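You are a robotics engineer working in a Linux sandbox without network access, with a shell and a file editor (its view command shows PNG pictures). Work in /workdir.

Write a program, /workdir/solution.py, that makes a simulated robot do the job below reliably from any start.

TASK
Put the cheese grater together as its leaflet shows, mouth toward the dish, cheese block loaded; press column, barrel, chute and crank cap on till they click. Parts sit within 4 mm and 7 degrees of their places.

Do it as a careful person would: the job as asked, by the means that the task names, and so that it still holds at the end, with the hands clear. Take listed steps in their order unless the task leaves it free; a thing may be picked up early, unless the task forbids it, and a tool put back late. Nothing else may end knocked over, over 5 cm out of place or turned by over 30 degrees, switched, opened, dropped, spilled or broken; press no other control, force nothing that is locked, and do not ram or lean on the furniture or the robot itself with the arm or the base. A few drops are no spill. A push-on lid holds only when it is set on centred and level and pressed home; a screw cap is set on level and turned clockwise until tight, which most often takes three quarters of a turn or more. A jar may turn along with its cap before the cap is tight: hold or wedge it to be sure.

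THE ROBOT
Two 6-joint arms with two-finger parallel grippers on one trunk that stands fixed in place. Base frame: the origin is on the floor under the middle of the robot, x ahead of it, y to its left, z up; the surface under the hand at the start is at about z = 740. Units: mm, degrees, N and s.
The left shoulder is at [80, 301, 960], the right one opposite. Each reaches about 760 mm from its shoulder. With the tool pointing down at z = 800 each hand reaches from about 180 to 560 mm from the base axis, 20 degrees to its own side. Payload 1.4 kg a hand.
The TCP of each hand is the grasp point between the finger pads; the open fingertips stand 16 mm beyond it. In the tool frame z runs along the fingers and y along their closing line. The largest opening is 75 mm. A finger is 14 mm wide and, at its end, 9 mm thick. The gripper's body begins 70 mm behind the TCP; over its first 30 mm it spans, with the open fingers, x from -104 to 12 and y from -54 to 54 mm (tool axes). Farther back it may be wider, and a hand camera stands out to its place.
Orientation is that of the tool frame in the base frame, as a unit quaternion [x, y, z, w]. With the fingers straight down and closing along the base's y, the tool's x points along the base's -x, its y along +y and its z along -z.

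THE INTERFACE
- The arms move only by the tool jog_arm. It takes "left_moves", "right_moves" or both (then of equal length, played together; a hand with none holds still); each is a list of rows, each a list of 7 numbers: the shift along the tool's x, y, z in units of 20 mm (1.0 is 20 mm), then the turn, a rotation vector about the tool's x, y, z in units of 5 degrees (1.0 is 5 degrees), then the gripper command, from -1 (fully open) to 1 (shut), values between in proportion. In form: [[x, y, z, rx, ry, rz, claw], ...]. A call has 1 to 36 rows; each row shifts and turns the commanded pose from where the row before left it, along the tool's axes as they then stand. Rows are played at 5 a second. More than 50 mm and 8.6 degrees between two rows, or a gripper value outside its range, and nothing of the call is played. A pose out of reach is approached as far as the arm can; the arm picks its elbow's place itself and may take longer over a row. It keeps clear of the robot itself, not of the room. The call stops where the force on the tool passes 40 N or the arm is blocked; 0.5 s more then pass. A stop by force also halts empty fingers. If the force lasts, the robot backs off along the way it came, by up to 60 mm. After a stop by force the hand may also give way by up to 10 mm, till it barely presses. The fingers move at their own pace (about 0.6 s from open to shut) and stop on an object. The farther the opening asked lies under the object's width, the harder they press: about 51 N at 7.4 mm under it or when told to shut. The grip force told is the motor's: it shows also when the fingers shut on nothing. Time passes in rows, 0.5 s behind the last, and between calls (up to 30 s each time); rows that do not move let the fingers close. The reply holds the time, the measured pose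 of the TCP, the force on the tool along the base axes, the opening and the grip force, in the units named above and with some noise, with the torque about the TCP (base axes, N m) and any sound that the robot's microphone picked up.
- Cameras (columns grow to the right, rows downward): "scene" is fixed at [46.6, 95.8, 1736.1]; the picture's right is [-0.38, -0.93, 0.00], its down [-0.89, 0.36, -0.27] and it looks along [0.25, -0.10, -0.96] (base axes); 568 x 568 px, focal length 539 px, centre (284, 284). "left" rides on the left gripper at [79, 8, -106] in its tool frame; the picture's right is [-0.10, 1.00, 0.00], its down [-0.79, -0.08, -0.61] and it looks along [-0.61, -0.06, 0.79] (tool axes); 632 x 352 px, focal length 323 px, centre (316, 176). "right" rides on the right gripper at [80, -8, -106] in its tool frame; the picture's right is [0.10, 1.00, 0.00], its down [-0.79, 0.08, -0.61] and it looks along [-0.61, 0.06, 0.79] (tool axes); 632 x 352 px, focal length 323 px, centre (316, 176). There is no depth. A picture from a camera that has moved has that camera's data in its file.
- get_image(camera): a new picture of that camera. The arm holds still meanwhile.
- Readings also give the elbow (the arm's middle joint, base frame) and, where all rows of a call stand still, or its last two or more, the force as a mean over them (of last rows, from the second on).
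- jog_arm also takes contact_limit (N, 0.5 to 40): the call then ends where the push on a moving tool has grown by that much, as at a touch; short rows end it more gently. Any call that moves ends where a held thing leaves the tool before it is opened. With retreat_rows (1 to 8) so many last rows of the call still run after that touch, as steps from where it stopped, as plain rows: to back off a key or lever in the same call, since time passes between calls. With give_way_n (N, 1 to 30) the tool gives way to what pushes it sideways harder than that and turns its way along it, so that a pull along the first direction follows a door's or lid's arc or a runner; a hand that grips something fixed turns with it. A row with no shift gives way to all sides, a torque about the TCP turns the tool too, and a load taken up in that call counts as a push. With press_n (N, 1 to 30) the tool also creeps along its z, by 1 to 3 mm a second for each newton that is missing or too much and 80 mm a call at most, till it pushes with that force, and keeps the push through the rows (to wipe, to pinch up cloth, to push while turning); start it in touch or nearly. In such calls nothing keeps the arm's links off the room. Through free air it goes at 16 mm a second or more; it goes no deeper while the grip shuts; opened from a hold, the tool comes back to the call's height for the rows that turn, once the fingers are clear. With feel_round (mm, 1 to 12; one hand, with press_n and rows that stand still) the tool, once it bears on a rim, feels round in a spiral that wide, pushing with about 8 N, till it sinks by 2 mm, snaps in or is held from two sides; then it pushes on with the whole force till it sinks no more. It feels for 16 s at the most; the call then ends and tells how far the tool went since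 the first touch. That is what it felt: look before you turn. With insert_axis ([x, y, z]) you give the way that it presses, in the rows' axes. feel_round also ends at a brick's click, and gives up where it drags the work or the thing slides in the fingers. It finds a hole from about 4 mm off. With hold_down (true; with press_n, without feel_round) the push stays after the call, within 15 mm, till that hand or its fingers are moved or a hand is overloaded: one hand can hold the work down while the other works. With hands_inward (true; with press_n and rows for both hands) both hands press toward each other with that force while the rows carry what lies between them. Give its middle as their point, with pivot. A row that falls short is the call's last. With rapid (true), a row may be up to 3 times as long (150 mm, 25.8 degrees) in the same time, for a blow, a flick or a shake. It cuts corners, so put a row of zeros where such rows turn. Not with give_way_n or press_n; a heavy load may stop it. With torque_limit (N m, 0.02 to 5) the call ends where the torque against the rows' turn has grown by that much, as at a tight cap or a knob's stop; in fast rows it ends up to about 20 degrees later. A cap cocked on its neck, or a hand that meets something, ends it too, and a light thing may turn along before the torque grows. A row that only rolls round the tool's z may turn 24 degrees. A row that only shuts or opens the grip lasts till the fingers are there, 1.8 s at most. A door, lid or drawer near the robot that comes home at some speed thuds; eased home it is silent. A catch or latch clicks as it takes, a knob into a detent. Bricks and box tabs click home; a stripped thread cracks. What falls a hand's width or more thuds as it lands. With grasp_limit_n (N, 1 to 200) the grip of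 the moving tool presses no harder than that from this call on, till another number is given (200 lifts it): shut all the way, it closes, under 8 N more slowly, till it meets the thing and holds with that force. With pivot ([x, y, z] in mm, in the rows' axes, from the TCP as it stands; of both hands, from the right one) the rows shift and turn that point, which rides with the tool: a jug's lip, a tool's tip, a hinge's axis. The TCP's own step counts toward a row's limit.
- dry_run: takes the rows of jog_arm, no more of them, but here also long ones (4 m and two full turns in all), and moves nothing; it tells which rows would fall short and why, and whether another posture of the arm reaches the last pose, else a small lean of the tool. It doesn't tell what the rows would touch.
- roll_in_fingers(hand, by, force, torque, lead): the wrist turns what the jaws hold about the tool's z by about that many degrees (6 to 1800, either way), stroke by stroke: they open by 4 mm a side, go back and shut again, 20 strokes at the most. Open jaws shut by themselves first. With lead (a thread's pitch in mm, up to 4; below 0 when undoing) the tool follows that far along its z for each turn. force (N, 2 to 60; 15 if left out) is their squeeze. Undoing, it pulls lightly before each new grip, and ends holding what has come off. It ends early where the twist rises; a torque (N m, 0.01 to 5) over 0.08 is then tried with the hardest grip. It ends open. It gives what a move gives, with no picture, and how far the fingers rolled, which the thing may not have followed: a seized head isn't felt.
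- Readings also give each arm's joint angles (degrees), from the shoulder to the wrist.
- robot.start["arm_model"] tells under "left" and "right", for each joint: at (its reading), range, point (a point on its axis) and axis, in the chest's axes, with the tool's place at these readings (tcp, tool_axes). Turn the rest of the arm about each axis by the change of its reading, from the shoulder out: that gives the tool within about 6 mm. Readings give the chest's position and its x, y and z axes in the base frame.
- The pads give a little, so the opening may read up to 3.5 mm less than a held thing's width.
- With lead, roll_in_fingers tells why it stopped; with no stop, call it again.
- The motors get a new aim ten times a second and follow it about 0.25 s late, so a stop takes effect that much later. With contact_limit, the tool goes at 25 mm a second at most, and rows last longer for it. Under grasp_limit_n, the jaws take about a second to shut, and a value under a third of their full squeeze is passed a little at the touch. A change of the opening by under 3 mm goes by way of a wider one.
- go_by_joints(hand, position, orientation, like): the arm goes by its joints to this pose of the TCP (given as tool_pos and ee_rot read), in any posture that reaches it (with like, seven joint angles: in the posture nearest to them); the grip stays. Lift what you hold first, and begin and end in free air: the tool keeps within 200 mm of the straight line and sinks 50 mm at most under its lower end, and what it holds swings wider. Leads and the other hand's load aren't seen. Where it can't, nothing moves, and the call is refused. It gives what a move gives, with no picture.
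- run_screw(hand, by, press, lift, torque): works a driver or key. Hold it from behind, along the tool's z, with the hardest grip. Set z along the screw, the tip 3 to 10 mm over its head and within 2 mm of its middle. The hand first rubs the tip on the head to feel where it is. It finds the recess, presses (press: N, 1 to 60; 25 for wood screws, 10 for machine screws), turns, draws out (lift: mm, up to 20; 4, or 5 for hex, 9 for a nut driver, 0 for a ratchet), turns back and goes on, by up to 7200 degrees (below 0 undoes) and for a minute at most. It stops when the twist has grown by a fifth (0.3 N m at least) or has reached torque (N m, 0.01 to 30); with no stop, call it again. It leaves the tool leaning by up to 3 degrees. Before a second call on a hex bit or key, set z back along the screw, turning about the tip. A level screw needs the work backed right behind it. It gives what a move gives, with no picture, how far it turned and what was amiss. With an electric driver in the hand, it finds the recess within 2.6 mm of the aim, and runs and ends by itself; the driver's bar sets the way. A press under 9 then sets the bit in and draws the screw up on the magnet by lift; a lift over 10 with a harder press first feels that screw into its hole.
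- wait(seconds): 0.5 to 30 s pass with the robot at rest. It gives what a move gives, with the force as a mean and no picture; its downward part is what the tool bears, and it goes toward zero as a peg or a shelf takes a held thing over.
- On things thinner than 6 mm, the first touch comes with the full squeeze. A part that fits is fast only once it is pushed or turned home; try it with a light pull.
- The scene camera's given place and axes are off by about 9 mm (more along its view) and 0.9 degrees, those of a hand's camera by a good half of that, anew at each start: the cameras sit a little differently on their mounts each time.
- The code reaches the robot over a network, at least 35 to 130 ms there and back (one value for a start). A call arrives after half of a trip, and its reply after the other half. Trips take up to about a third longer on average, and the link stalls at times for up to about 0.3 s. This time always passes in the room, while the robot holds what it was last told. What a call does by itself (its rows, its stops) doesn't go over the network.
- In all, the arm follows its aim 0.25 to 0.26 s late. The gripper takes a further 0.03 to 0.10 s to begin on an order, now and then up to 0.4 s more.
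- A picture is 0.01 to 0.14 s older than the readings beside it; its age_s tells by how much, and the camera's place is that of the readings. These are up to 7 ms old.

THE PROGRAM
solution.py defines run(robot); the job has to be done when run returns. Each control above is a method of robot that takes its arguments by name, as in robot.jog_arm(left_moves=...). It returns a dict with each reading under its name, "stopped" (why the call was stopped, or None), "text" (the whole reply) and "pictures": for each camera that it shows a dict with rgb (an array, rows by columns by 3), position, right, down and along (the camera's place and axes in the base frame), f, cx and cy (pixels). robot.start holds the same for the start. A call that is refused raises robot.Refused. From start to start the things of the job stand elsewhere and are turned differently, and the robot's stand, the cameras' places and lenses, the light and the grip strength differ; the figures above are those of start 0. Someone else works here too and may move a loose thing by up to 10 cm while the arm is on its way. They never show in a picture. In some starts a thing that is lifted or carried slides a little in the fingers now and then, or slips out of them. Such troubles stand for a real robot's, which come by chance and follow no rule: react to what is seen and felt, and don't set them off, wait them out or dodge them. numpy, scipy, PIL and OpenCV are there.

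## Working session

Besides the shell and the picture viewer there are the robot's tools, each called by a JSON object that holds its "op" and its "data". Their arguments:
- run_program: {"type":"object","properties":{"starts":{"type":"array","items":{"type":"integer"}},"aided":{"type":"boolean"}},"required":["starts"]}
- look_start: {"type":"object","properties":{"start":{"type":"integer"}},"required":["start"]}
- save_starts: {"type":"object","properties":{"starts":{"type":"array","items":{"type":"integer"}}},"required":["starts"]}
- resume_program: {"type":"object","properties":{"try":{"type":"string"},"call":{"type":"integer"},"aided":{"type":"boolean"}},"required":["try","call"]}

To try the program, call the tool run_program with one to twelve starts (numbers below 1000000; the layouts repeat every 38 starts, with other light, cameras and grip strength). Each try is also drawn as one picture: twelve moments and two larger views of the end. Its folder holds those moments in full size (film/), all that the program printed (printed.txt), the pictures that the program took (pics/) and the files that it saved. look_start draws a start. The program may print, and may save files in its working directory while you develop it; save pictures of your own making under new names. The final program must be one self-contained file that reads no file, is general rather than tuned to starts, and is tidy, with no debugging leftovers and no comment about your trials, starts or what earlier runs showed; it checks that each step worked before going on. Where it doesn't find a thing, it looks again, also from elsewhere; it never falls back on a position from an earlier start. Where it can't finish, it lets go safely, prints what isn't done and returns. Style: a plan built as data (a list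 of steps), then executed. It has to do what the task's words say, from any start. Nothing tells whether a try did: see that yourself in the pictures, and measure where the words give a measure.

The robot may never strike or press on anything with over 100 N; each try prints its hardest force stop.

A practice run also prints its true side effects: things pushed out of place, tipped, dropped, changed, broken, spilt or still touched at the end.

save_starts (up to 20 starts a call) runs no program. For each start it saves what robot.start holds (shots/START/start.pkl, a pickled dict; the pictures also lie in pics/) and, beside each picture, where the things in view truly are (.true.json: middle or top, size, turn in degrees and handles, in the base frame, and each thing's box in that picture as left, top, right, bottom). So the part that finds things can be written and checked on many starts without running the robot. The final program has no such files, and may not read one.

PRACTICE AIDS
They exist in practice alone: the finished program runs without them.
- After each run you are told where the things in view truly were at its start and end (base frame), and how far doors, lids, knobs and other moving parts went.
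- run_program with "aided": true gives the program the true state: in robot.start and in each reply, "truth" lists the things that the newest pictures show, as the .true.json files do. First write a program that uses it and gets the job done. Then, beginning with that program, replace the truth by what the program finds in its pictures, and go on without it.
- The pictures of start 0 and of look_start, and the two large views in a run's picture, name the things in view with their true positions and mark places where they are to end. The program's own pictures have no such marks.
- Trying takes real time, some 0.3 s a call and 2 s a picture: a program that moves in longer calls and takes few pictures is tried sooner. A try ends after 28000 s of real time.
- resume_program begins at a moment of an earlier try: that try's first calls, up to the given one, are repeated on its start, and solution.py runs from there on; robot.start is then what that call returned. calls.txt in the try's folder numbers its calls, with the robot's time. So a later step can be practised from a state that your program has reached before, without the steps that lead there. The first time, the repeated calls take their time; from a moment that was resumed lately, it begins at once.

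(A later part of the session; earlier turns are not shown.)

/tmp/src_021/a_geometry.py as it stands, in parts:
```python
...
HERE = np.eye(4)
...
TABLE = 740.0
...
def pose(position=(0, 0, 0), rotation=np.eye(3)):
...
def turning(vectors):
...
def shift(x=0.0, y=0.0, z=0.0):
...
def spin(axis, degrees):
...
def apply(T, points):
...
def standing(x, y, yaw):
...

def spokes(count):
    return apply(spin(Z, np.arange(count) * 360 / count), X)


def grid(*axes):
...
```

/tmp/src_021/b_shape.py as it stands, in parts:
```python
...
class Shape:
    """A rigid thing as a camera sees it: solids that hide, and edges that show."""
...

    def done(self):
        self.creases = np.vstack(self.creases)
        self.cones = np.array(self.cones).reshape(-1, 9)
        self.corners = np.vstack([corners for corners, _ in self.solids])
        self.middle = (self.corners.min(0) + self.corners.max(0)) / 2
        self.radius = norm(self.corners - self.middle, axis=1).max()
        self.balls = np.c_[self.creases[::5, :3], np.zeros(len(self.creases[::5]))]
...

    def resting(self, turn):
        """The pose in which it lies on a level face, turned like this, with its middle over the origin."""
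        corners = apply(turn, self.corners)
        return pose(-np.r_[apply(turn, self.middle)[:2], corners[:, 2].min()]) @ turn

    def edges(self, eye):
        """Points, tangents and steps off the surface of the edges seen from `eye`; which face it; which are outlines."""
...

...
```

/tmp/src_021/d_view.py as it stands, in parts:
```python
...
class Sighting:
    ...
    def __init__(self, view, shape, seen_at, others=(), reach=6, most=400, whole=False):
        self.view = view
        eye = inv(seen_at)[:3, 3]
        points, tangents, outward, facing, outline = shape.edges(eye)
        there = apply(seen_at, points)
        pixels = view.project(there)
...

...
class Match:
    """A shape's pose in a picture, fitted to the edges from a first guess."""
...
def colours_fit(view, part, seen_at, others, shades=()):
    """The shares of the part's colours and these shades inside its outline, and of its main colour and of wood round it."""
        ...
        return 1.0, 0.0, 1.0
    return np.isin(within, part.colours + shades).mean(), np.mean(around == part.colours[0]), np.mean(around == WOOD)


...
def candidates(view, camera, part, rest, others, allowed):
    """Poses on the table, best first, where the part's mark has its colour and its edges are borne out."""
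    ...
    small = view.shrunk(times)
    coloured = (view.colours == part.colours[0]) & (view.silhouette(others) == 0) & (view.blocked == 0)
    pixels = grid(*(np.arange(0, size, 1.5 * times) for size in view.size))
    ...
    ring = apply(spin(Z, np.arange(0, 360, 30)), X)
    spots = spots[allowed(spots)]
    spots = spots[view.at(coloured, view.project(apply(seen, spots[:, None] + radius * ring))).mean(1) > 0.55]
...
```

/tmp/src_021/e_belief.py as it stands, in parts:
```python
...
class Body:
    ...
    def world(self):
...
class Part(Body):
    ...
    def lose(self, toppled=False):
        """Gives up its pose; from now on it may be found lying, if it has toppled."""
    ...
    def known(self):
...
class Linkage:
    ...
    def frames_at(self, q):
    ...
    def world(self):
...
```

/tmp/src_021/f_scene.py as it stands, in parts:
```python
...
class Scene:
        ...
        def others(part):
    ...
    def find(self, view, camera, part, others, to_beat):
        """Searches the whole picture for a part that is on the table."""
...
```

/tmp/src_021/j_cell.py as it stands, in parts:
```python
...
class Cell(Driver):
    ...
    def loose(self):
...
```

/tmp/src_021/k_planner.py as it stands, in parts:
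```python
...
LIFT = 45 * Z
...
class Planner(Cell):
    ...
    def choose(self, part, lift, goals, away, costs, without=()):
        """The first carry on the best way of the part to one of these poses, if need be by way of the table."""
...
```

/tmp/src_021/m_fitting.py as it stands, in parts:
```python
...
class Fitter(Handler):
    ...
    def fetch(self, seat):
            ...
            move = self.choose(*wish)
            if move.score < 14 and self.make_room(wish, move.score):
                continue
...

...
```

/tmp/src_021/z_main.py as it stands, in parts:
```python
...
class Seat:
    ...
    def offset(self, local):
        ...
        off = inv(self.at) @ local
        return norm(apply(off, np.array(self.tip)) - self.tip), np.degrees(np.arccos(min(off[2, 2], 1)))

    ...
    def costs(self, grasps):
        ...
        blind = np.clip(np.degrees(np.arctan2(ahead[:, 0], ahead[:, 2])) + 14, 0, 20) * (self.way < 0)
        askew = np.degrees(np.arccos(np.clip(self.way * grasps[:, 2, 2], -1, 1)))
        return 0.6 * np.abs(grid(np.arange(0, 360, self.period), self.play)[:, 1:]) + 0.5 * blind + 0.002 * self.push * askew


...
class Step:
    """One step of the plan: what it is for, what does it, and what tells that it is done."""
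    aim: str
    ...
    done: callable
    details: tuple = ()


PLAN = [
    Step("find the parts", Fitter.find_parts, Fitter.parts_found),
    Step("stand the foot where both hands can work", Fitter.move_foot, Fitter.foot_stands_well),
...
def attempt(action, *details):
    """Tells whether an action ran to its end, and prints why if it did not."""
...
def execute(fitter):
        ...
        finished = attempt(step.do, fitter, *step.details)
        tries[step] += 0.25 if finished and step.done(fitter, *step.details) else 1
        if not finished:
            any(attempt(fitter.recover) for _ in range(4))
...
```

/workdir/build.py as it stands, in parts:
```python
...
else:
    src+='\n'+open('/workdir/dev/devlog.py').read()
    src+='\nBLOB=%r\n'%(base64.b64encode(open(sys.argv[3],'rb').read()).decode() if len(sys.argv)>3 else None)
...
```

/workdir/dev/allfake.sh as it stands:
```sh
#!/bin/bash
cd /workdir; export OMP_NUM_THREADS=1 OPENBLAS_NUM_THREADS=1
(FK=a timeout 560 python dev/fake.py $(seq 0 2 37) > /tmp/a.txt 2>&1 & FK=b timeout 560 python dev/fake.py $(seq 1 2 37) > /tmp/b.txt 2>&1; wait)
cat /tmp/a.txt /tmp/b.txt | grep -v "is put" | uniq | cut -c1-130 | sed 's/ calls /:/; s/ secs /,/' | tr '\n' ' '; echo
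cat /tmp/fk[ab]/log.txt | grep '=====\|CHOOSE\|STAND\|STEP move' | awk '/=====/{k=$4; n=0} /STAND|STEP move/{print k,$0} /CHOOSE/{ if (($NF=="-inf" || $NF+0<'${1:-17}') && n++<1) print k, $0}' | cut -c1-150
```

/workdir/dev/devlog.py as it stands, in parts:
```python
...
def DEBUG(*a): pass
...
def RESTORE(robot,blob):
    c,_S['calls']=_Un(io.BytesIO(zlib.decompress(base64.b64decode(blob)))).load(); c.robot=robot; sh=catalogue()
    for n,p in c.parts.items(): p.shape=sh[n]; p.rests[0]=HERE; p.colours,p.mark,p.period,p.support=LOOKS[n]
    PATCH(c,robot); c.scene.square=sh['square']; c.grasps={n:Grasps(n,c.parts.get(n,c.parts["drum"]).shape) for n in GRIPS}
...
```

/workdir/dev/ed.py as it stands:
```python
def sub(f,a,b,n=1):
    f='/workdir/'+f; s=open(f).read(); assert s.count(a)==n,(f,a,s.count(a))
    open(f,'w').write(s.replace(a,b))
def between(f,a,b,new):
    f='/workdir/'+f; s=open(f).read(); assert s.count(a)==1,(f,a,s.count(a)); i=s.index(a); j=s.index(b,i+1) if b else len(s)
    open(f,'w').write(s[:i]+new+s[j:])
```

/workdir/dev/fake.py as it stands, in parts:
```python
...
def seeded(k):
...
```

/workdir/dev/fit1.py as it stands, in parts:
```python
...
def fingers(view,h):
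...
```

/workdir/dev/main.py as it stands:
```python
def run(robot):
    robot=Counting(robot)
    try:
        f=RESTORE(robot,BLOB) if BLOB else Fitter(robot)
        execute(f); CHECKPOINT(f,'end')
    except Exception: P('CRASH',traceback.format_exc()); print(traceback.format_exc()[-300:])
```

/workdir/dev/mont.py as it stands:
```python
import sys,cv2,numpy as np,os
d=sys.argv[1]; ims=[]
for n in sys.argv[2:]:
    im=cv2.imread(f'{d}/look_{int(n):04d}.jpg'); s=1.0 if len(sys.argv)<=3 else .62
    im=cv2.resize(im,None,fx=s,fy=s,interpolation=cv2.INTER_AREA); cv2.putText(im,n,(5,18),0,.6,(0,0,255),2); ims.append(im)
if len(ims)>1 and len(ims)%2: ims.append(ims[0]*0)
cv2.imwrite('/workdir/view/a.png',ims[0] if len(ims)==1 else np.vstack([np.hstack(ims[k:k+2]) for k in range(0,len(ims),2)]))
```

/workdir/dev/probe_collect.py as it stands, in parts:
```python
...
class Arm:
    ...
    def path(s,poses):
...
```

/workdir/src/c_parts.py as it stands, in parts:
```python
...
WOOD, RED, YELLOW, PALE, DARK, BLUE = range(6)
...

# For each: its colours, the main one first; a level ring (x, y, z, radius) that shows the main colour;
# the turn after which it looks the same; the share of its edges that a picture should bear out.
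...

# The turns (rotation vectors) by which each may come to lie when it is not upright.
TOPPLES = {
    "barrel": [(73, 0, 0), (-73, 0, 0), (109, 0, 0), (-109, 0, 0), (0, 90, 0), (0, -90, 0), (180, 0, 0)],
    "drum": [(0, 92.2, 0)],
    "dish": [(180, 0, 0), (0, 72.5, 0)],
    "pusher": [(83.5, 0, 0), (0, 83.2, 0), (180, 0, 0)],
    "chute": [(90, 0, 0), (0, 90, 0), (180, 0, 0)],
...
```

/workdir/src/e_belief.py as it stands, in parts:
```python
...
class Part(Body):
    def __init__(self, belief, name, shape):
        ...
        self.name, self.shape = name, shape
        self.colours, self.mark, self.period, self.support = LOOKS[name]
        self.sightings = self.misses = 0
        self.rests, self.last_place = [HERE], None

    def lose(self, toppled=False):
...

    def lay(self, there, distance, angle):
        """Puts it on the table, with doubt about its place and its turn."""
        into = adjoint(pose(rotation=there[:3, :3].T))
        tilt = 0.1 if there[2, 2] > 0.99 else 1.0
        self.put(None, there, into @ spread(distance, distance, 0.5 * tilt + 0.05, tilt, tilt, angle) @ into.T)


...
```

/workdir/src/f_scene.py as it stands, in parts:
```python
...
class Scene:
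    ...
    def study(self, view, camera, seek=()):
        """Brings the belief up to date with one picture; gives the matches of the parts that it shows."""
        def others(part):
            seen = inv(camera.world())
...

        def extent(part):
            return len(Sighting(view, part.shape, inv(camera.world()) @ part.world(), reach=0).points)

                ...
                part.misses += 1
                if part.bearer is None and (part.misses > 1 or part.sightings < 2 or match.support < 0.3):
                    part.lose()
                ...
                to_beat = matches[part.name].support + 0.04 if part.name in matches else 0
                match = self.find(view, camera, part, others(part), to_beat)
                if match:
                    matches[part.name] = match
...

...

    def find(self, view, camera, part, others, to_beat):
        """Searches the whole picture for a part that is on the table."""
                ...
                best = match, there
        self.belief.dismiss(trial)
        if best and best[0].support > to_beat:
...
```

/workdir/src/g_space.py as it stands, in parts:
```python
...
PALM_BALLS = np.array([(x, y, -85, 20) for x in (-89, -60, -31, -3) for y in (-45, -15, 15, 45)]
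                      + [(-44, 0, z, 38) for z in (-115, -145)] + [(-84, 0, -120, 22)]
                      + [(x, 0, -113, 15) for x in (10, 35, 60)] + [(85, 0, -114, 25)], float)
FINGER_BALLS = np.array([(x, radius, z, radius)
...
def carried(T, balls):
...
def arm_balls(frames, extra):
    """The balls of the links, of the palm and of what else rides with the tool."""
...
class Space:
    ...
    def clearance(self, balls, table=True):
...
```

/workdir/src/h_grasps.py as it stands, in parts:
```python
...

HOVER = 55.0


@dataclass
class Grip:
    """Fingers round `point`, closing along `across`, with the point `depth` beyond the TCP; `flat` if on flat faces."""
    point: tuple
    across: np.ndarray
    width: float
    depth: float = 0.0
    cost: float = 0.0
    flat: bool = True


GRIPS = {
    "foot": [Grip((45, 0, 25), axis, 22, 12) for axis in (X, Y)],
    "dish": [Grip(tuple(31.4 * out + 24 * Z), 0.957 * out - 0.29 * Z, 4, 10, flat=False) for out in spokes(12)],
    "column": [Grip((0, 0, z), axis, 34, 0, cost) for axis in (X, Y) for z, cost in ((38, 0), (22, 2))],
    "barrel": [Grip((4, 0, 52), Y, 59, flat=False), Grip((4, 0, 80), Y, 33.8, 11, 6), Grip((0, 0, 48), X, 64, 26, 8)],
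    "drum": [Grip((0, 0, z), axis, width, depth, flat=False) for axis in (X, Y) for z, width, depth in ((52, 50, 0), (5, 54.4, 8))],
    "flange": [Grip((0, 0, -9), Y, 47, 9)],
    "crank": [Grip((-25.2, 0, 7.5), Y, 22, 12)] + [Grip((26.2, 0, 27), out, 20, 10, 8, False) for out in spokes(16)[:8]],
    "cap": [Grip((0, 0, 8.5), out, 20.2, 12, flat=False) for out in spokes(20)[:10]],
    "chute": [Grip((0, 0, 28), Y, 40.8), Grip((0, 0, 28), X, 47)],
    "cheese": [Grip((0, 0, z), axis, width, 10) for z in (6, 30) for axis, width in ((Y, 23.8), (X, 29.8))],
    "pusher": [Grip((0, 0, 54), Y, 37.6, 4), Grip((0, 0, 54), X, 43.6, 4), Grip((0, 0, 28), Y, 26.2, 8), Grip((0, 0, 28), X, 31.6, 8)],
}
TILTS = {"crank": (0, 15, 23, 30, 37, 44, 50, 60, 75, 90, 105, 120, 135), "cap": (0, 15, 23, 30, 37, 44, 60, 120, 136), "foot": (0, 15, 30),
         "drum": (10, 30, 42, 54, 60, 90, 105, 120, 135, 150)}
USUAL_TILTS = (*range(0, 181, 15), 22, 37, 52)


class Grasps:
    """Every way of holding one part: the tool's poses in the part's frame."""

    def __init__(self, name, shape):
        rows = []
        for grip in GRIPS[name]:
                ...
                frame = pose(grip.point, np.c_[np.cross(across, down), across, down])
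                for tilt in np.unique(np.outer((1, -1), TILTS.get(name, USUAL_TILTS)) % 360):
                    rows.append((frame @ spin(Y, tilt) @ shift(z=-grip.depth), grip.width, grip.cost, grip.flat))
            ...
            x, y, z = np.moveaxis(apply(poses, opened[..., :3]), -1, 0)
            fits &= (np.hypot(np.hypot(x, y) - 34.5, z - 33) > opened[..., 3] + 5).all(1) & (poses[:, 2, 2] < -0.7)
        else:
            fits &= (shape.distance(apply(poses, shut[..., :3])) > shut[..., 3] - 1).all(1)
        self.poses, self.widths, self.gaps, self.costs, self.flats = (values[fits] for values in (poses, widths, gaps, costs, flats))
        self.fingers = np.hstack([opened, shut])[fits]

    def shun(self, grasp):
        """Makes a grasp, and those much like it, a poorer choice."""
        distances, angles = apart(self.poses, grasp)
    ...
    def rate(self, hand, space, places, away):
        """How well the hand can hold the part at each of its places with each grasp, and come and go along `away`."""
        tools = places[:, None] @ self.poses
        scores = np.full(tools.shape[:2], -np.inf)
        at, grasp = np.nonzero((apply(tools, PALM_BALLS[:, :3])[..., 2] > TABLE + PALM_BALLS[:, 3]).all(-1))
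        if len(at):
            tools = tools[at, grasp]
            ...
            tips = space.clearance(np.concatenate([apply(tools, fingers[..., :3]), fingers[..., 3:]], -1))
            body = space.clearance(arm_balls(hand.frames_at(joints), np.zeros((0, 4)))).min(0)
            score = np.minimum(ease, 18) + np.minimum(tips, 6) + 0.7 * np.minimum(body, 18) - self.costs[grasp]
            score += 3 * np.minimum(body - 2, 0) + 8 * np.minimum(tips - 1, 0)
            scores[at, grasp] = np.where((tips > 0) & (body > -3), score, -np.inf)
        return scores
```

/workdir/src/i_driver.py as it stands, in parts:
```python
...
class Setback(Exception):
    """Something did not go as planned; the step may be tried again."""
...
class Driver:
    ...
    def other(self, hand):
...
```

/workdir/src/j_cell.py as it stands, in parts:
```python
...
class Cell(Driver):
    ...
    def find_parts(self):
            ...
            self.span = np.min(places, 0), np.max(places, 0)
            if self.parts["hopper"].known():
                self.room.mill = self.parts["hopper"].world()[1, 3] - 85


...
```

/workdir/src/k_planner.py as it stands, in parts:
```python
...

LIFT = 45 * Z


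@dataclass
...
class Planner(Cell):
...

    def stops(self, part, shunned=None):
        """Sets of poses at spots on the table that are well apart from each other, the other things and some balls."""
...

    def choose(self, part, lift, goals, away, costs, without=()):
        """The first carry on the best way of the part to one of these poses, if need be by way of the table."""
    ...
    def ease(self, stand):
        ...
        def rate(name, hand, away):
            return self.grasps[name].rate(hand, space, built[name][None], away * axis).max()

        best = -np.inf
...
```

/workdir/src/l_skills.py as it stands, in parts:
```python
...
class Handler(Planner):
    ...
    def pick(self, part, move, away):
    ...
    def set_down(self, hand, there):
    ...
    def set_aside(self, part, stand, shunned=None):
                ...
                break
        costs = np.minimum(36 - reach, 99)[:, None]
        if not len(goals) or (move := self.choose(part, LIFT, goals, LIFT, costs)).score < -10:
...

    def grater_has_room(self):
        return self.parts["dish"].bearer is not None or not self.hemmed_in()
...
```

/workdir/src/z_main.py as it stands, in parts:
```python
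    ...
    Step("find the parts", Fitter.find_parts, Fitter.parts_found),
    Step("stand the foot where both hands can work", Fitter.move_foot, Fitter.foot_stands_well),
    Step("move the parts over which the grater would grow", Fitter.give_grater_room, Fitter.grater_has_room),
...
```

View /workdir/view/a.png

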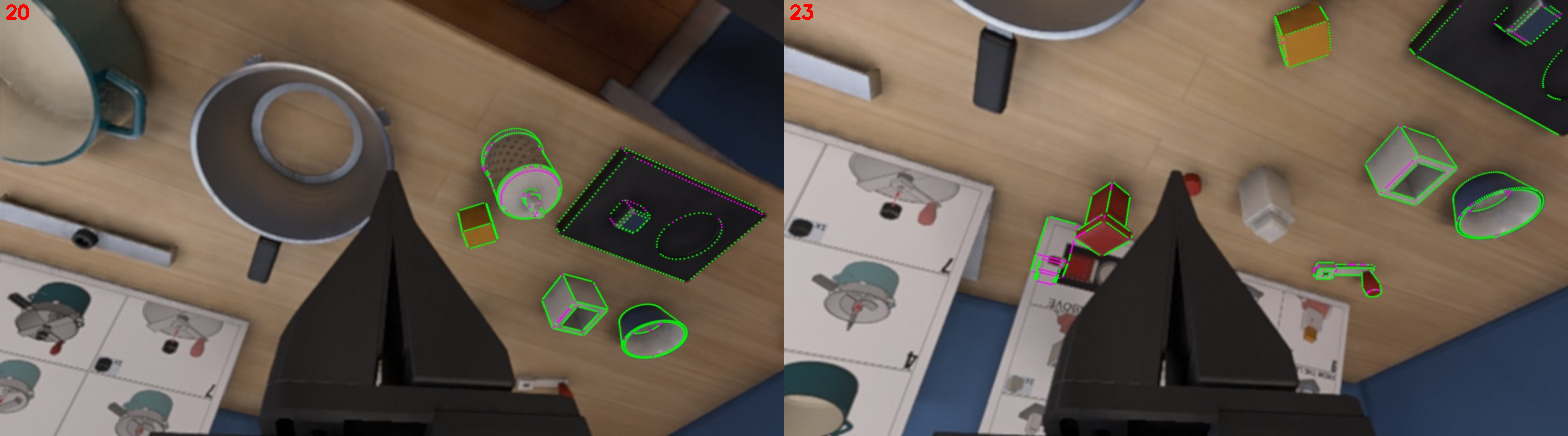

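```bash
cd /workdir && python - <<'E'
import sys; sys.path.insert(0,'dev')
from ed import *
between('src/c_parts.py','# For each: its colours','\n# The turns (rot','''# For each: the colours that its mark shows, the main one first; its other colours; the mark, a level ring
# (x, y, z, radius); the turn after which it looks the same; the share of its edges that a picture should bear out.
LOOKS = {
    "foot": ((DARK,), (PALE, BLUE), (0, 0, 17, 28), 360, 0.62),
    "hopper": ((PALE, WOOD, DARK, BLUE), (), (0, 0, 60, 40), 1, 0.55),
    "barrel": ((RED,), (DARK,), (0, 0, 55, 22), 360, 0.58),
    "drum": ((PALE,), (WOOD, DARK), (0, 0, 69, 17), 1, 0.5),
    "dish": ((PALE,), (BLUE, DARK), (0, 0, 34, 22), 1, 0.55),
    "pusher": ((RED,), (), (0, 0, 58, 14), 180, 0.6),
    "chute": ((PALE,), (WOOD, DARK), (0, 0, 43, 19), 180, 0.58),
    "column": ((PALE,), (WOOD, DARK), (0, 0, 62, 8), 90, 0.48),
    "cheese": ((YELLOW,), (), (0, 0, 28, 8), 180, 0.67),
    "crank": ((RED,), (PALE, DARK), (26.2, 0, 30, 5), 360, 0.62),
    "cap": ((RED,), (), (0, 0, 12, 6), 1, 0.65),
}
''')
sub('src/e_belief.py','''        self.colours, self.mark, self.period, self.support = LOOKS[name]
        self.sightings = self.misses = 0
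        self.rests, self.last_place = [HERE], None
''','''        self.colours, self.shades, self.mark, self.period, self.support = LOOKS[name]
        self.sightings = self.misses = 0
        self.rests, self.lay_at, self.last_place = [HERE], HERE, None
''')
sub('src/e_belief.py','''    def lay(self, there, distance, angle):''','''    def on(self, base):
        """Its pose on a part that bears it, or on itself; None if that one does not."""
        if self is base:
            return HERE
        below = self.bearer.on(base) if isinstance(self.bearer, Part) else None
        return None if below is None else below @ self.local

    def lay(self, there, distance, angle):''')
sub('src/e_belief.py','''        tilt = 0.1 if there[2, 2] > 0.99 else 1.0
''','''        tilt, self.lay_at = 0.1 if there[2, 2] > 0.99 else 2.0, there
''')
sub('src/b_shape.py','''    def done(self):''','''    @classmethod
    def joined(cls, placed):
        """One shape made of several, each with its pose."""
        whole = cls()
        for shape, at in placed:
            turn, creases, cones = at[:3, :3].T, shape.creases, shape.cones
            whole.creases.append(np.c_[apply(at, creases[:, :3]), creases[:, 3:12] @ np.kron(np.eye(3), turn), creases[:, 12]])
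            whole.cones.extend(np.c_[apply(at, cones[:, :3]), cones[:, 3:6] @ turn, cones[:, 6:]])
            whole.solids += [(apply(at, corners), [planes @ inv(at) for planes in hulls]) for corners, hulls in shape.solids]
        return whole.done()

    def done(self):''')
between('src/b_shape.py','    def resting(self, turn):','    def edges','''    def resting(self, turn):
        """The pose in which it touches a level face, turned like this, with its middle over the origin."""
        x, y, _ = np.moveaxis(apply(turn, self.middle), -1, 0)
        return shift(-x, -y, -apply(turn, self.corners)[..., 2].min(-1)) @ turn

''')
sub('src/d_view.py','np.isin(within, part.colours + shades)','np.isin(within, part.colours + part.shades + shades)')
sub('src/d_view.py','coloured = (view.colours == part.colours[0]) & ','coloured = np.isin(view.colours, part.colours) & ')
sub('src/d_view.py','spots = spots[allowed(spots)]','spots = spots[allowed(spots) & (norm(spots - camera[:3, 3], axis=1) < 750)]')
between('src/f_scene.py','        def others(part):','        def extent','''        def others(part, riders=()):
            seen = inv(camera.world())
            return [(other.shape, seen @ other.world()) for other in self.known() if other not in (part, *riders)] + view.screens

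''')
sub('src/f_scene.py','''                if part.bearer is None and (part.misses > 1 or part.sightings < 2 or match.support < 0.3):''','''                gone = part.name != "hopper" and (part.misses > 1 or match.support < 0.3)
                if part.bearer is None and (gone or part.sightings < 2):''')
sub('src/f_scene.py','''                match = self.find(view, camera, part, others(part), to_beat)
''','''                riders = [other for other in self.parts.values() if other is not part and other.on(part) is not None]
                match = self.find(view, camera, part, riders, others(part, riders), to_beat)
''')
between('src/f_scene.py','    def find(self','        self.belief.dismiss','''    def find(self, view, camera, part, riders, others, to_beat):
        """Searches the whole picture for a part that is on the table, with the parts that it bears."""
        def allowed(spots):
            return spots[:, 1] < -120 if part.name == "hopper" else spots[:, 1] > -300

        trial, best = Part(self.belief, part.name, part.shape), None
        if riders:
            trial.shape = Shape.joined([(each.shape, each.on(part)) for each in (part, *riders)])
            trial.colours, trial.support = (DARK, PALE, BLUE, RED), 0.55
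        for there in (there for rest in part.rests for there in candidates(view, camera.world(), trial, rest, others, allowed)):
            trial.lay(there, 5, 6)
            expected, doubt = self.belief.doubt(camera, trial)
            match = Match(view, trial.shape, expected, doubt, expected, others)
            own, alike, wood = colours_fit(view, trial, match.seen_at, others)
            sound = match.sighting.share > 0.65 and match.support > trial.support and own > 0.7 and alike < 0.35 and wood > 0.3
            DEBUG(part.name, there, match, own, alike, wood, sound)  # dev
            if sound and (best is None or match.support > best[0].support):
                best = match, there
''')
sub('dev/devlog.py','p.colours,p.mark,p.period,p.support=LOOKS[n]','p.colours,p.shades,p.mark,p.period,p.support=LOOKS[n]; p.lay_at=getattr(p,"lay_at",HERE)')
# room.mill follows the hopper
sub('src/j_cell.py','''            if self.parts["hopper"].known():
                self.room.mill = self.parts["hopper"].world()[1, 3] - 85
''','')
sub('src/j_cell.py','''        self.view = view
''','''        self.view = view
        if "hopper" in matches:
            self.room.mill = self.parts["hopper"].world()[1, 3] - 85
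''')
# grasps
sub('src/h_grasps.py','''for out in spokes(12)],''','''for out in spokes(12)]
    + [Grip((0, 0, 8), Y, 60, 10, 8, False)],''')
sub('src/h_grasps.py','''"crank": [Grip((-25.2, 0, 7.5), Y, 22, 12)] + [''','''"crank": [Grip((-25.2, 0, 7.5), Y, 22, 12), Grip((6, 0, 3), Y, 16.2, 11, 6)]
    + [''')
sub('src/h_grasps.py','''            fits &= (np.hypot(np.hypot(x, y) - 34.5, z - 33) > opened[..., 3] + 5).all(1) & (poses[:, 2, 2] < -0.7)
''','''            astride = (np.hypot(np.hypot(x, y) - 34.5, z - 33) > opened[..., 3] + 5).all(1) & (poses[:, 2, 2] < -0.7)
            fits &= np.where(widths < 10, astride, poses[:, 2, 2] > 0.55)
''')
sub('src/h_grasps.py','''        self.fingers = np.hstack([opened, shut])[fits]
''','''        self.fingers = np.hstack([opened, shut])[fits]
        self.standing = (apply(self.poses, self.fingers[..., :3])[..., 2] > self.fingers[..., 3]).all(1)
        self.standing &= (apply(self.poses, PALM_BALLS[:, :3])[..., 2] > PALM_BALLS[:, 3] + 1).all(1)
''')
sub('src/h_grasps.py','''"""Every way of holding one part: the tool's poses in the part's frame."""''','''"""Every way of holding one part: the tool's poses in the part's frame, and which can take it `standing` on the table."""''')
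sub('src/k_planner.py','''            return self.grasps[name].rate(hand, space, built[name][None], away * axis).max()
''','''            grasps = self.grasps[name]
            return grasps.rate(hand, space, built[name][None], away * axis)[0, grasps.standing | (away < 0)].max()
''')
between('src/k_planner.py','    def stops(self','    def choose(self','''    def spots(self, part, radius, shunned=None):
        """Spots on the table that are well apart from each other, and by this radius from the other things and some balls."""
        (near, right), (far, left) = self.span
        spots = grid(np.arange(near + max(radius - 25, 0), far + 1, 12), np.arange(right, left + 1, 12), [TABLE + 8])
        space = self.space([part])
        space.balls = shunned
        balls = np.c_[spots, np.full(len(spots), radius)][:, None] + np.outer((0, 2 * part.shape.middle[2] - 20), (0, 0, 1, 0))
        room = space.clearance(balls, table=False)
        room -= 0.01 * norm(spots[:, :2] - (400, 60), axis=1)
        while room.max() > 6:
            spot = spots[room.argmax()]
            room[norm(spots - spot, axis=1) < 42] = 0
            yield standing(*spot[:2], 0)

    def stops(self, part, shunned=None):
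        """For each free spot, the poses in which the part may be left there: upright, as it last lay, or a drum on its side."""
        rests, radius = [YAWS[:5] if part.period == 1 else YAWS], norm(part.shape.corners[:, :2], axis=1).max()
        if part.name == "drum" or part.lay_at[2, 2] < 0.99:
            lying = spin(Y, 92.2) @ spin(Z, (0, 90, 180, 270)) if part.name == "drum" else part.lay_at
            rests += [*part.shape.resting(YAWS[:, None] @ lying)]
            radius = max(radius, 0.82 * part.shape.radius)
        return (spot @ np.vstack(rests) for spot in self.spots(part, radius, shunned))

''')
sub('src/k_planner.py','LIFT = 45 * Z\n','LIFT = 45 * Z\nYAWS = spin(Z, np.arange(0, 360, 20))\n')
sub('src/l_skills.py','''    def grater_has_room(self):''','''    def toppled(self):
        return [part for part in self.loose() if part.name != "drum" and part.world()[2, 2] < 0.9]

    def all_upright(self):
        return not self.toppled()

    def stand_up(self):
        """Turns a toppled part as far toward upright as a hand can, and lets it settle on a free spot."""
        part = self.toppled()[0]
        leans = np.arange(0, np.degrees(np.arccos(part.world()[2, 2].clip(-1))) - 50, 13)
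        turns = (YAWS[:, None] @ pose(rotation=turning(spokes(4)[:, None] * leans[:, None]))[:, None]).reshape(-1, 4, 4)
        goals = np.vstack([spot @ part.shape.resting(turns) for spot in islice(self.spots(part, part.shape.radius + 10), 3)])
        costs = 0.25 * np.degrees(np.arccos(goals[:, 2:3, 2].clip(-1, 1)))
        self.shift_part(part, goals, costs)

    def grater_has_room(self):''')
between('src/l_skills.py','        costs = np.minimum(36 - reach, 99)','    def toppled','''        self.shift_part(part, goals, np.minimum(36 - reach, 99)[:, None])

    def shift_part(self, part, goals, costs):
        """Carries a loose part to the best of these poses on the table, or to a stop on the way."""
        if not len(goals) or (move := self.choose(part, LIFT, goals, LIFT, costs)).score < -20:
            raise Setback(f"the {part.name} cannot be moved")
        self.pick(part, move, LIFT)
        self.set_down(move.hand, goals[move.goal] if move.stop is None else move.stop)

''')
sub('src/z_main.py','''    Step("stand the foot''','''    Step("stand up the parts that have toppled", Fitter.stand_up, Fitter.all_upright),
    Step("stand the foot''')
E
sed -n '/def set_down/,/def put_away/p' src/l_skills.py | tail -12
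```

```text
        seen = self.sees_held(hand)
        down = track()
        self.line_up(down, 3 if seen else 15, 1.5, 14)
        self.slide(down, -4, 2, 2)
        self.relax(hand)
        self.release(hand)
        part.lay(there, 3, 3)
        self.withdraw(hand)
        if part.name not in self.look(hand, [part.name] * (part.name != "drum")):
            part.sightings = 0

    def put_away(self, hand):
```

```bash
cd /workdir; python build.py dev; grep -h "LOOK" runs/021_start43/log.txt | awk '{print $1,$4}' | tr -d '[' | awk '{if (p!="" && $2!=p && $1-q<=5) printf "%s:%s>%s:%s ", q,p,$1,$2; p=$2; q=$1}' | cut -c1-300
```

```text
2382 lines
29:r>33:l 102:l>106:r 164:l>167:r 167:r>172:l 336:l>341:r 361:r>364:l 422:r>426:l 626:l>630:r 639:r>643:l 664:l>668:r 677:r>681:l 702:l>706:r 715:r>719:l 740:l>744:r 753:r>757:l 778:l>782:r 791:r>795:l 816:l>820:r 829:r>833:l 854:l>858:r 867:r>871:l 892:l>896:r 905:r>909:l 930:l>934:r 943:r>947:l 96
```

```bash
cd /workdir; rm -f view/a.png; python dev/mont.py runs/021_start43 106 167 364 426
```

```text
(no output)
```

View /workdir/view/a.png

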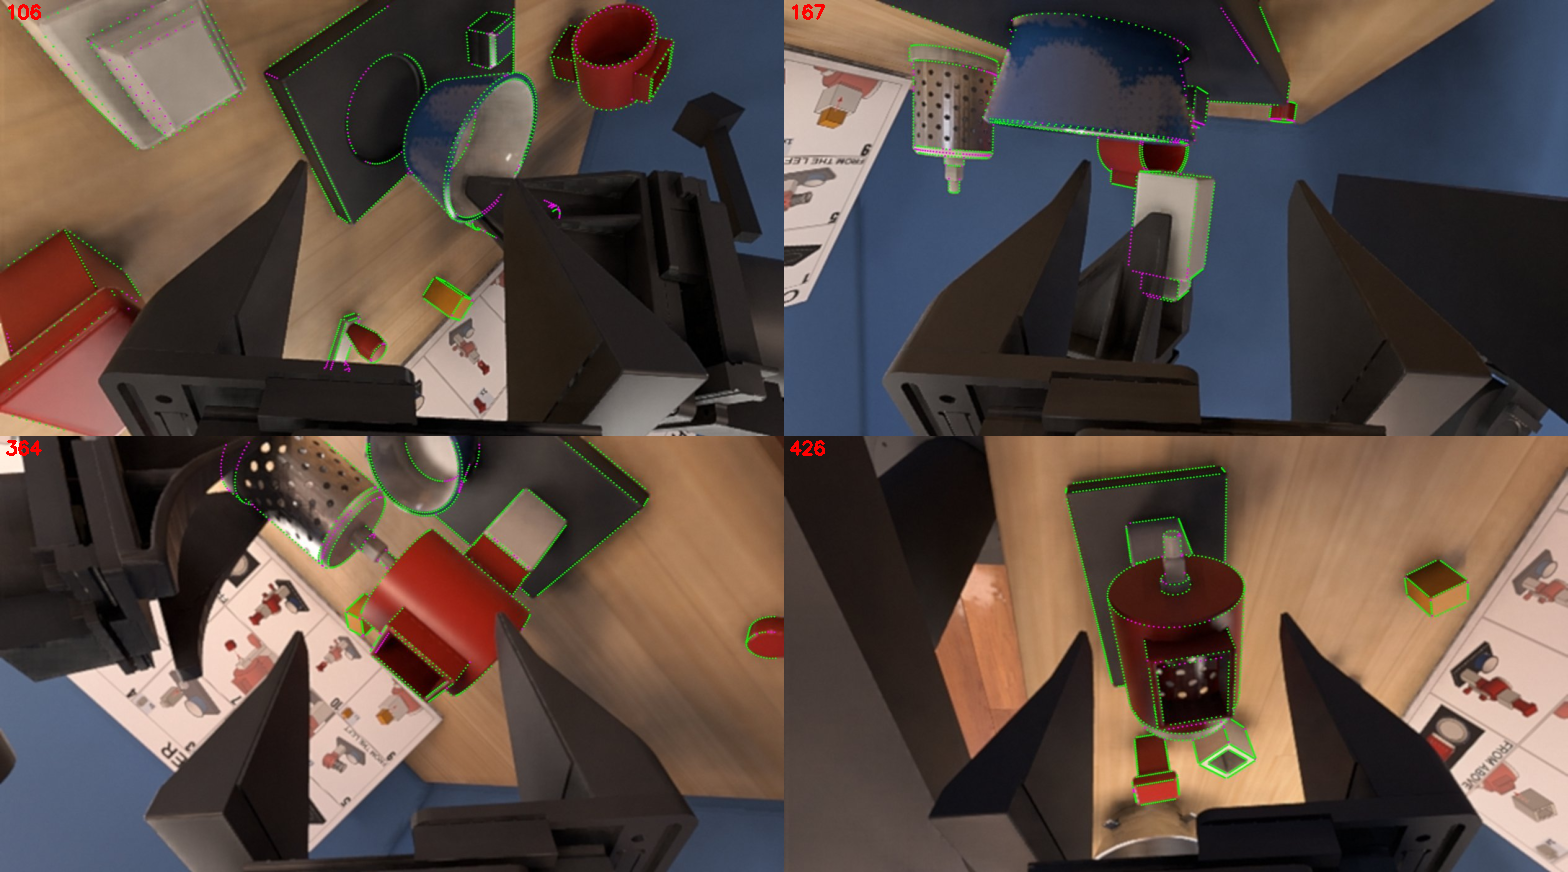

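```bash
cd /workdir && python - <<'E'
import sys; sys.path.insert(0,'dev')
from ed import *
sub('src/g_space.py','[(85, 0, -114, 25)], float)','[(85 + 7 * k, y, -114 + 5.5 * k, 19) for k in (-1, 1) for y in (-13, 13)], float)')
sub('src/h_grasps.py','''            body = space.clearance(arm_balls(hand.frames_at(joints), np.zeros((0, 4)))).min(0)
''','''            midway = carried(np.stack([pose(away / 2) @ tools, tools @ shift(z=-HOVER / 2)]), PALM_BALLS)
            body = np.vstack([space.clearance(arm_balls(hand.frames_at(joints), np.zeros((0, 4)))), space.clearance(midway)]).min(0)
''')
sub('src/h_grasps.py','3 * np.minimum(body - 2, 0)','3 * np.minimum(body - 4, 0)')
sub('src/h_grasps.py','(body > -3)','(body > -2)')
sub('src/m_fitting.py','if move.score < 14 and','if move.score < 22 and')
E
python build.py dev; cat > dev/topple.py <<'E'
# can each toppled part be stood up?
import sys; sys.path.insert(0,'/workdir/dev')
from fake import *
k=int(sys.argv[1]); names=sys.argv[2:] or list(TOPPLES)
rng=np.random.default_rng(k)
for n in names:
    if n=='drum': continue
    f=seeded(k); p=f.parts[n]; home=p.world(); out=[]
    for r in range(len(TOPPLES[n])):
      res=[]
      for rep in range(2):
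        p.lose(toppled=True); p.lay(standing(*home[:2,3],rng.uniform(0,360))@p.rests[r+1],1,1); t=time.time(); chain=''
        for hop in range(4):
            got={}
            def sp(part,goals,costs):
                m=f.choose(part,LIFT,goals,LIFT,costs); got['m']=m; got['T']=goals[m.goal] if m.stop is None else m.stop
            f.shift_part=sp; f.stand_up(); m=got['m']; chain+=f"{m.score:.0f}>{np.degrees(np.arccos(got['T'][2,2].clip(-1,1))):.0f} "
            if m.stop is None or m.score==-np.inf or got['T'][2,2]>.99: break
            p.lay(m.stop,1,1)
        res.append(f'{chain}{time.time()-t:.0f}s')
      out.append(f'{TOPPLES[n][r]} '+', '.join(res))
    print(n,len(f.grasps[n].poses),' | '.join(out),flush=True)
E
export OMP_NUM_THREADS=1 OPENBLAS_NUM_THREADS=1; (FK=a timeout 500 python dev/topple.py 0 barrel dish pusher chute column cheese 2>&1 | grep -v "is put" & FK=b timeout 500 python dev/topple.py 0 crank cap 2>&1 | grep -v "is put"; wait)
```

```text
2383 lines
barrel 152 (73, 0, 0) 20>73 29>0 8s, 20>13 3s | (-73, 0, 0) 19>13 3s, 21>73 27>0 6s | (109, 0, 0) 20>39 9s, 20>39 7s | (-109, 0, 0) 16>52 7s, 17>109 22>26 18s | (0, 90, 0) 34>13 6s, 26>90 31>26 14s | (0, -90, 0) 21>90 28>90 33>13 21s, 34>13 5s | (180, 0, 0) 11>180 13>104 31s, 13>104 15s
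dish 134 (180, 0, 0) 5>104 30s, 5>104 31s | (0, 72.5, 0) 31>0 11s, 37>0 13s
pusher 176 (83.5, 0, 0) 28>84 34>13 7s, 28>84 34>13 8s | (0, 83.2, 0) 29>83 35>0 7s, 29>83 34>0 10s | (180, 0, 0) 13>180 15>91 28s, 13>180 15>91 32s
chute 120 (90, 0, 0) 26>90 31>13 11s, 30>26 5s | (0, 90, 0) 31>26 5s, 31>26 6s | (180, 0, 0) -5>117 12s, -inf>0 11s
column 240 (0, 90, 0) 22>90 28>26 18s, 19>90 27>26 21s
cheese 240 (90, 0, 0) 23>90 29>13 22s, -inf>13 11s | (0, 90, 0) 26>39 11s, 28>39 10s
```

```bash
cd /workdir && python - <<'E'
import sys; sys.path.insert(0,'dev')
from ed import *
sub('src/h_grasps.py','''        tools = places[:, None] @ self.poses
''','''        if len(places) > 20:
            return np.vstack([self.rate(hand, space, places[k:k + 20], away) for k in range(0, len(places), 20)])
        tools = places[:, None] @ self.poses
''')
sub('src/h_grasps.py','''        at, grasp = np.nonzero((apply(tools, PALM_BALLS[:, :3])[..., 2] > TABLE + PALM_BALLS[:, 3]).all(-1))
''','''        at, grasp = np.nonzero(self.heights(tools) > TABLE)
''')
sub('src/h_grasps.py','''        self.standing = (apply(self.poses, self.fingers[..., :3])[..., 2] > self.fingers[..., 3]).all(1)
        self.standing &= (apply(self.poses, PALM_BALLS[:, :3])[..., 2] > PALM_BALLS[:, 3] + 1).all(1)
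''','''        self.standing = self.heights(self.poses) > 0.5

    def heights(self, tools):
        """How high the lowest point of the hand is, for each grasp at its pose."""
        balls = np.hstack([self.fingers, np.broadcast_to(PALM_BALLS, (len(self.fingers), *PALM_BALLS.shape))])
        return (np.einsum("...gi,gbi->...gb", tools[..., 2, :3], balls[..., :3], optimize=True) - balls[..., 3]).min(-1) + tools[..., 2, 3]
''')
sub('src/h_grasps.py','''"chute": [Grip((0, 0, 28), Y, 40.8), Grip((0, 0, 28), X, 47)],''','''"chute": [Grip((0, 0, z), axis, width, depth, depth) for z, depth in ((28, 0), (10, 8)) for axis, width in ((Y, 40.8), (X, 47))],''')
sub('src/l_skills.py','''        costs = 0.25 * np.degrees(np.arccos(goals[:, 2:3, 2].clip(-1, 1)))
''','''        costs = np.interp(lean_of(goals), (0, 26, 39, 130), (0, 4, 14, 26))[:, None]
''')
sub('src/l_skills.py','np.degrees(np.arccos(part.world()[2, 2].clip(-1))) - 50','lean_of(part.world()) - 50')
sub('src/l_skills.py','part.world()[2, 2] < 0.9]','lean_of(part.world()) > 60]')
sub('src/a_geometry.py','''def spokes(count):''','''def lean_of(T):
    return np.degrees(np.arccos(np.clip(T[..., 2, 2], -1, 1)))


def spokes(count):''')
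sub('src/z_main.py','np.degrees(np.arccos(min(off[2, 2], 1)))','lean_of(off)')
sub('src/z_main.py','''        askew = np.degrees(np.arccos(np.clip(self.way * grasps[:, 2, 2], -1, 1)))''','''        askew = lean_of(self.way * grasps)''')
E
python build.py dev; export OMP_NUM_THREADS=1 OPENBLAS_NUM_THREADS=1; (FK=a timeout 500 python dev/topple.py 0 cap chute cheese 2>&1 | grep -v "is put" & FK=b /usr/bin/time -f %MkB timeout 500 python dev/topple.py 0 crank  2>&1 | grep -v "is put"; wait)
```

```text
2393 lines
bash: line 219: /usr/bin/time: No such file or directory
cap 340 (0, 90, 0) 14>39 19s, 23>90 28>26 37s | (180, 0, 0) -inf>0 23s, -inf>0 23s
chute 240 (90, 0, 0) 27>90 33>26 14s, 27>90 33>26 13s | (0, 90, 0) 29>90 35>13 13s, 29>90 35>13 13s | (180, 0, 0) 11>180 14>104 30s, 11>180 14>104 30s
cheese 240 (90, 0, 0) 27>90 33>26 11s, 27>90 33>26 11s | (0, 90, 0) 27>90 33>26 11s, 33>26 5s
```

```bash
cd /workdir && python - <<'E'
import sys; sys.path.insert(0,'dev')
from ed import *
sub('src/h_grasps.py','''for out in spokes(20)[:10]],''','''for out in spokes(20)[:10]] + [Grip((0, 0, 6), Y, 20.2, 12, 6, False)],''')
sub('src/h_grasps.py','44, 60, 120, 136)','44, 60, 136, 150)')
E
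python build.py dev; export OMP_NUM_THREADS=1 OPENBLAS_NUM_THREADS=1; (FK=a timeout 500 python dev/topple.py 0 cap dish 2>&1 | grep -v "is put" & FK=b timeout 560 python dev/topple.py 0 crank  2>&1 | grep -v "is put"; wait)
```

```text
2393 lines
cap 374 (0, 90, 0) 14>39 21s, -inf>0 21s | (180, 0, 0) 9>180 13>117 60s, 10>180 14>117 56s
dish 134 (180, 0, 0) 8>104 19s, 6>117 19s | (0, 72.5, 0) 37>0 7s, 37>0 7s
crank 404 (87, 5, 0) 25>26 17s, 18>87 25>26 35s | (-87, 5, 0) 17>26 17s, 18>87 25>26 35s | (0, -152.7, 0) 15>153 19>78 74s, 15>153 19>78 73s | (0, 87, 0) 35>13 16s, 35>13 17s
```

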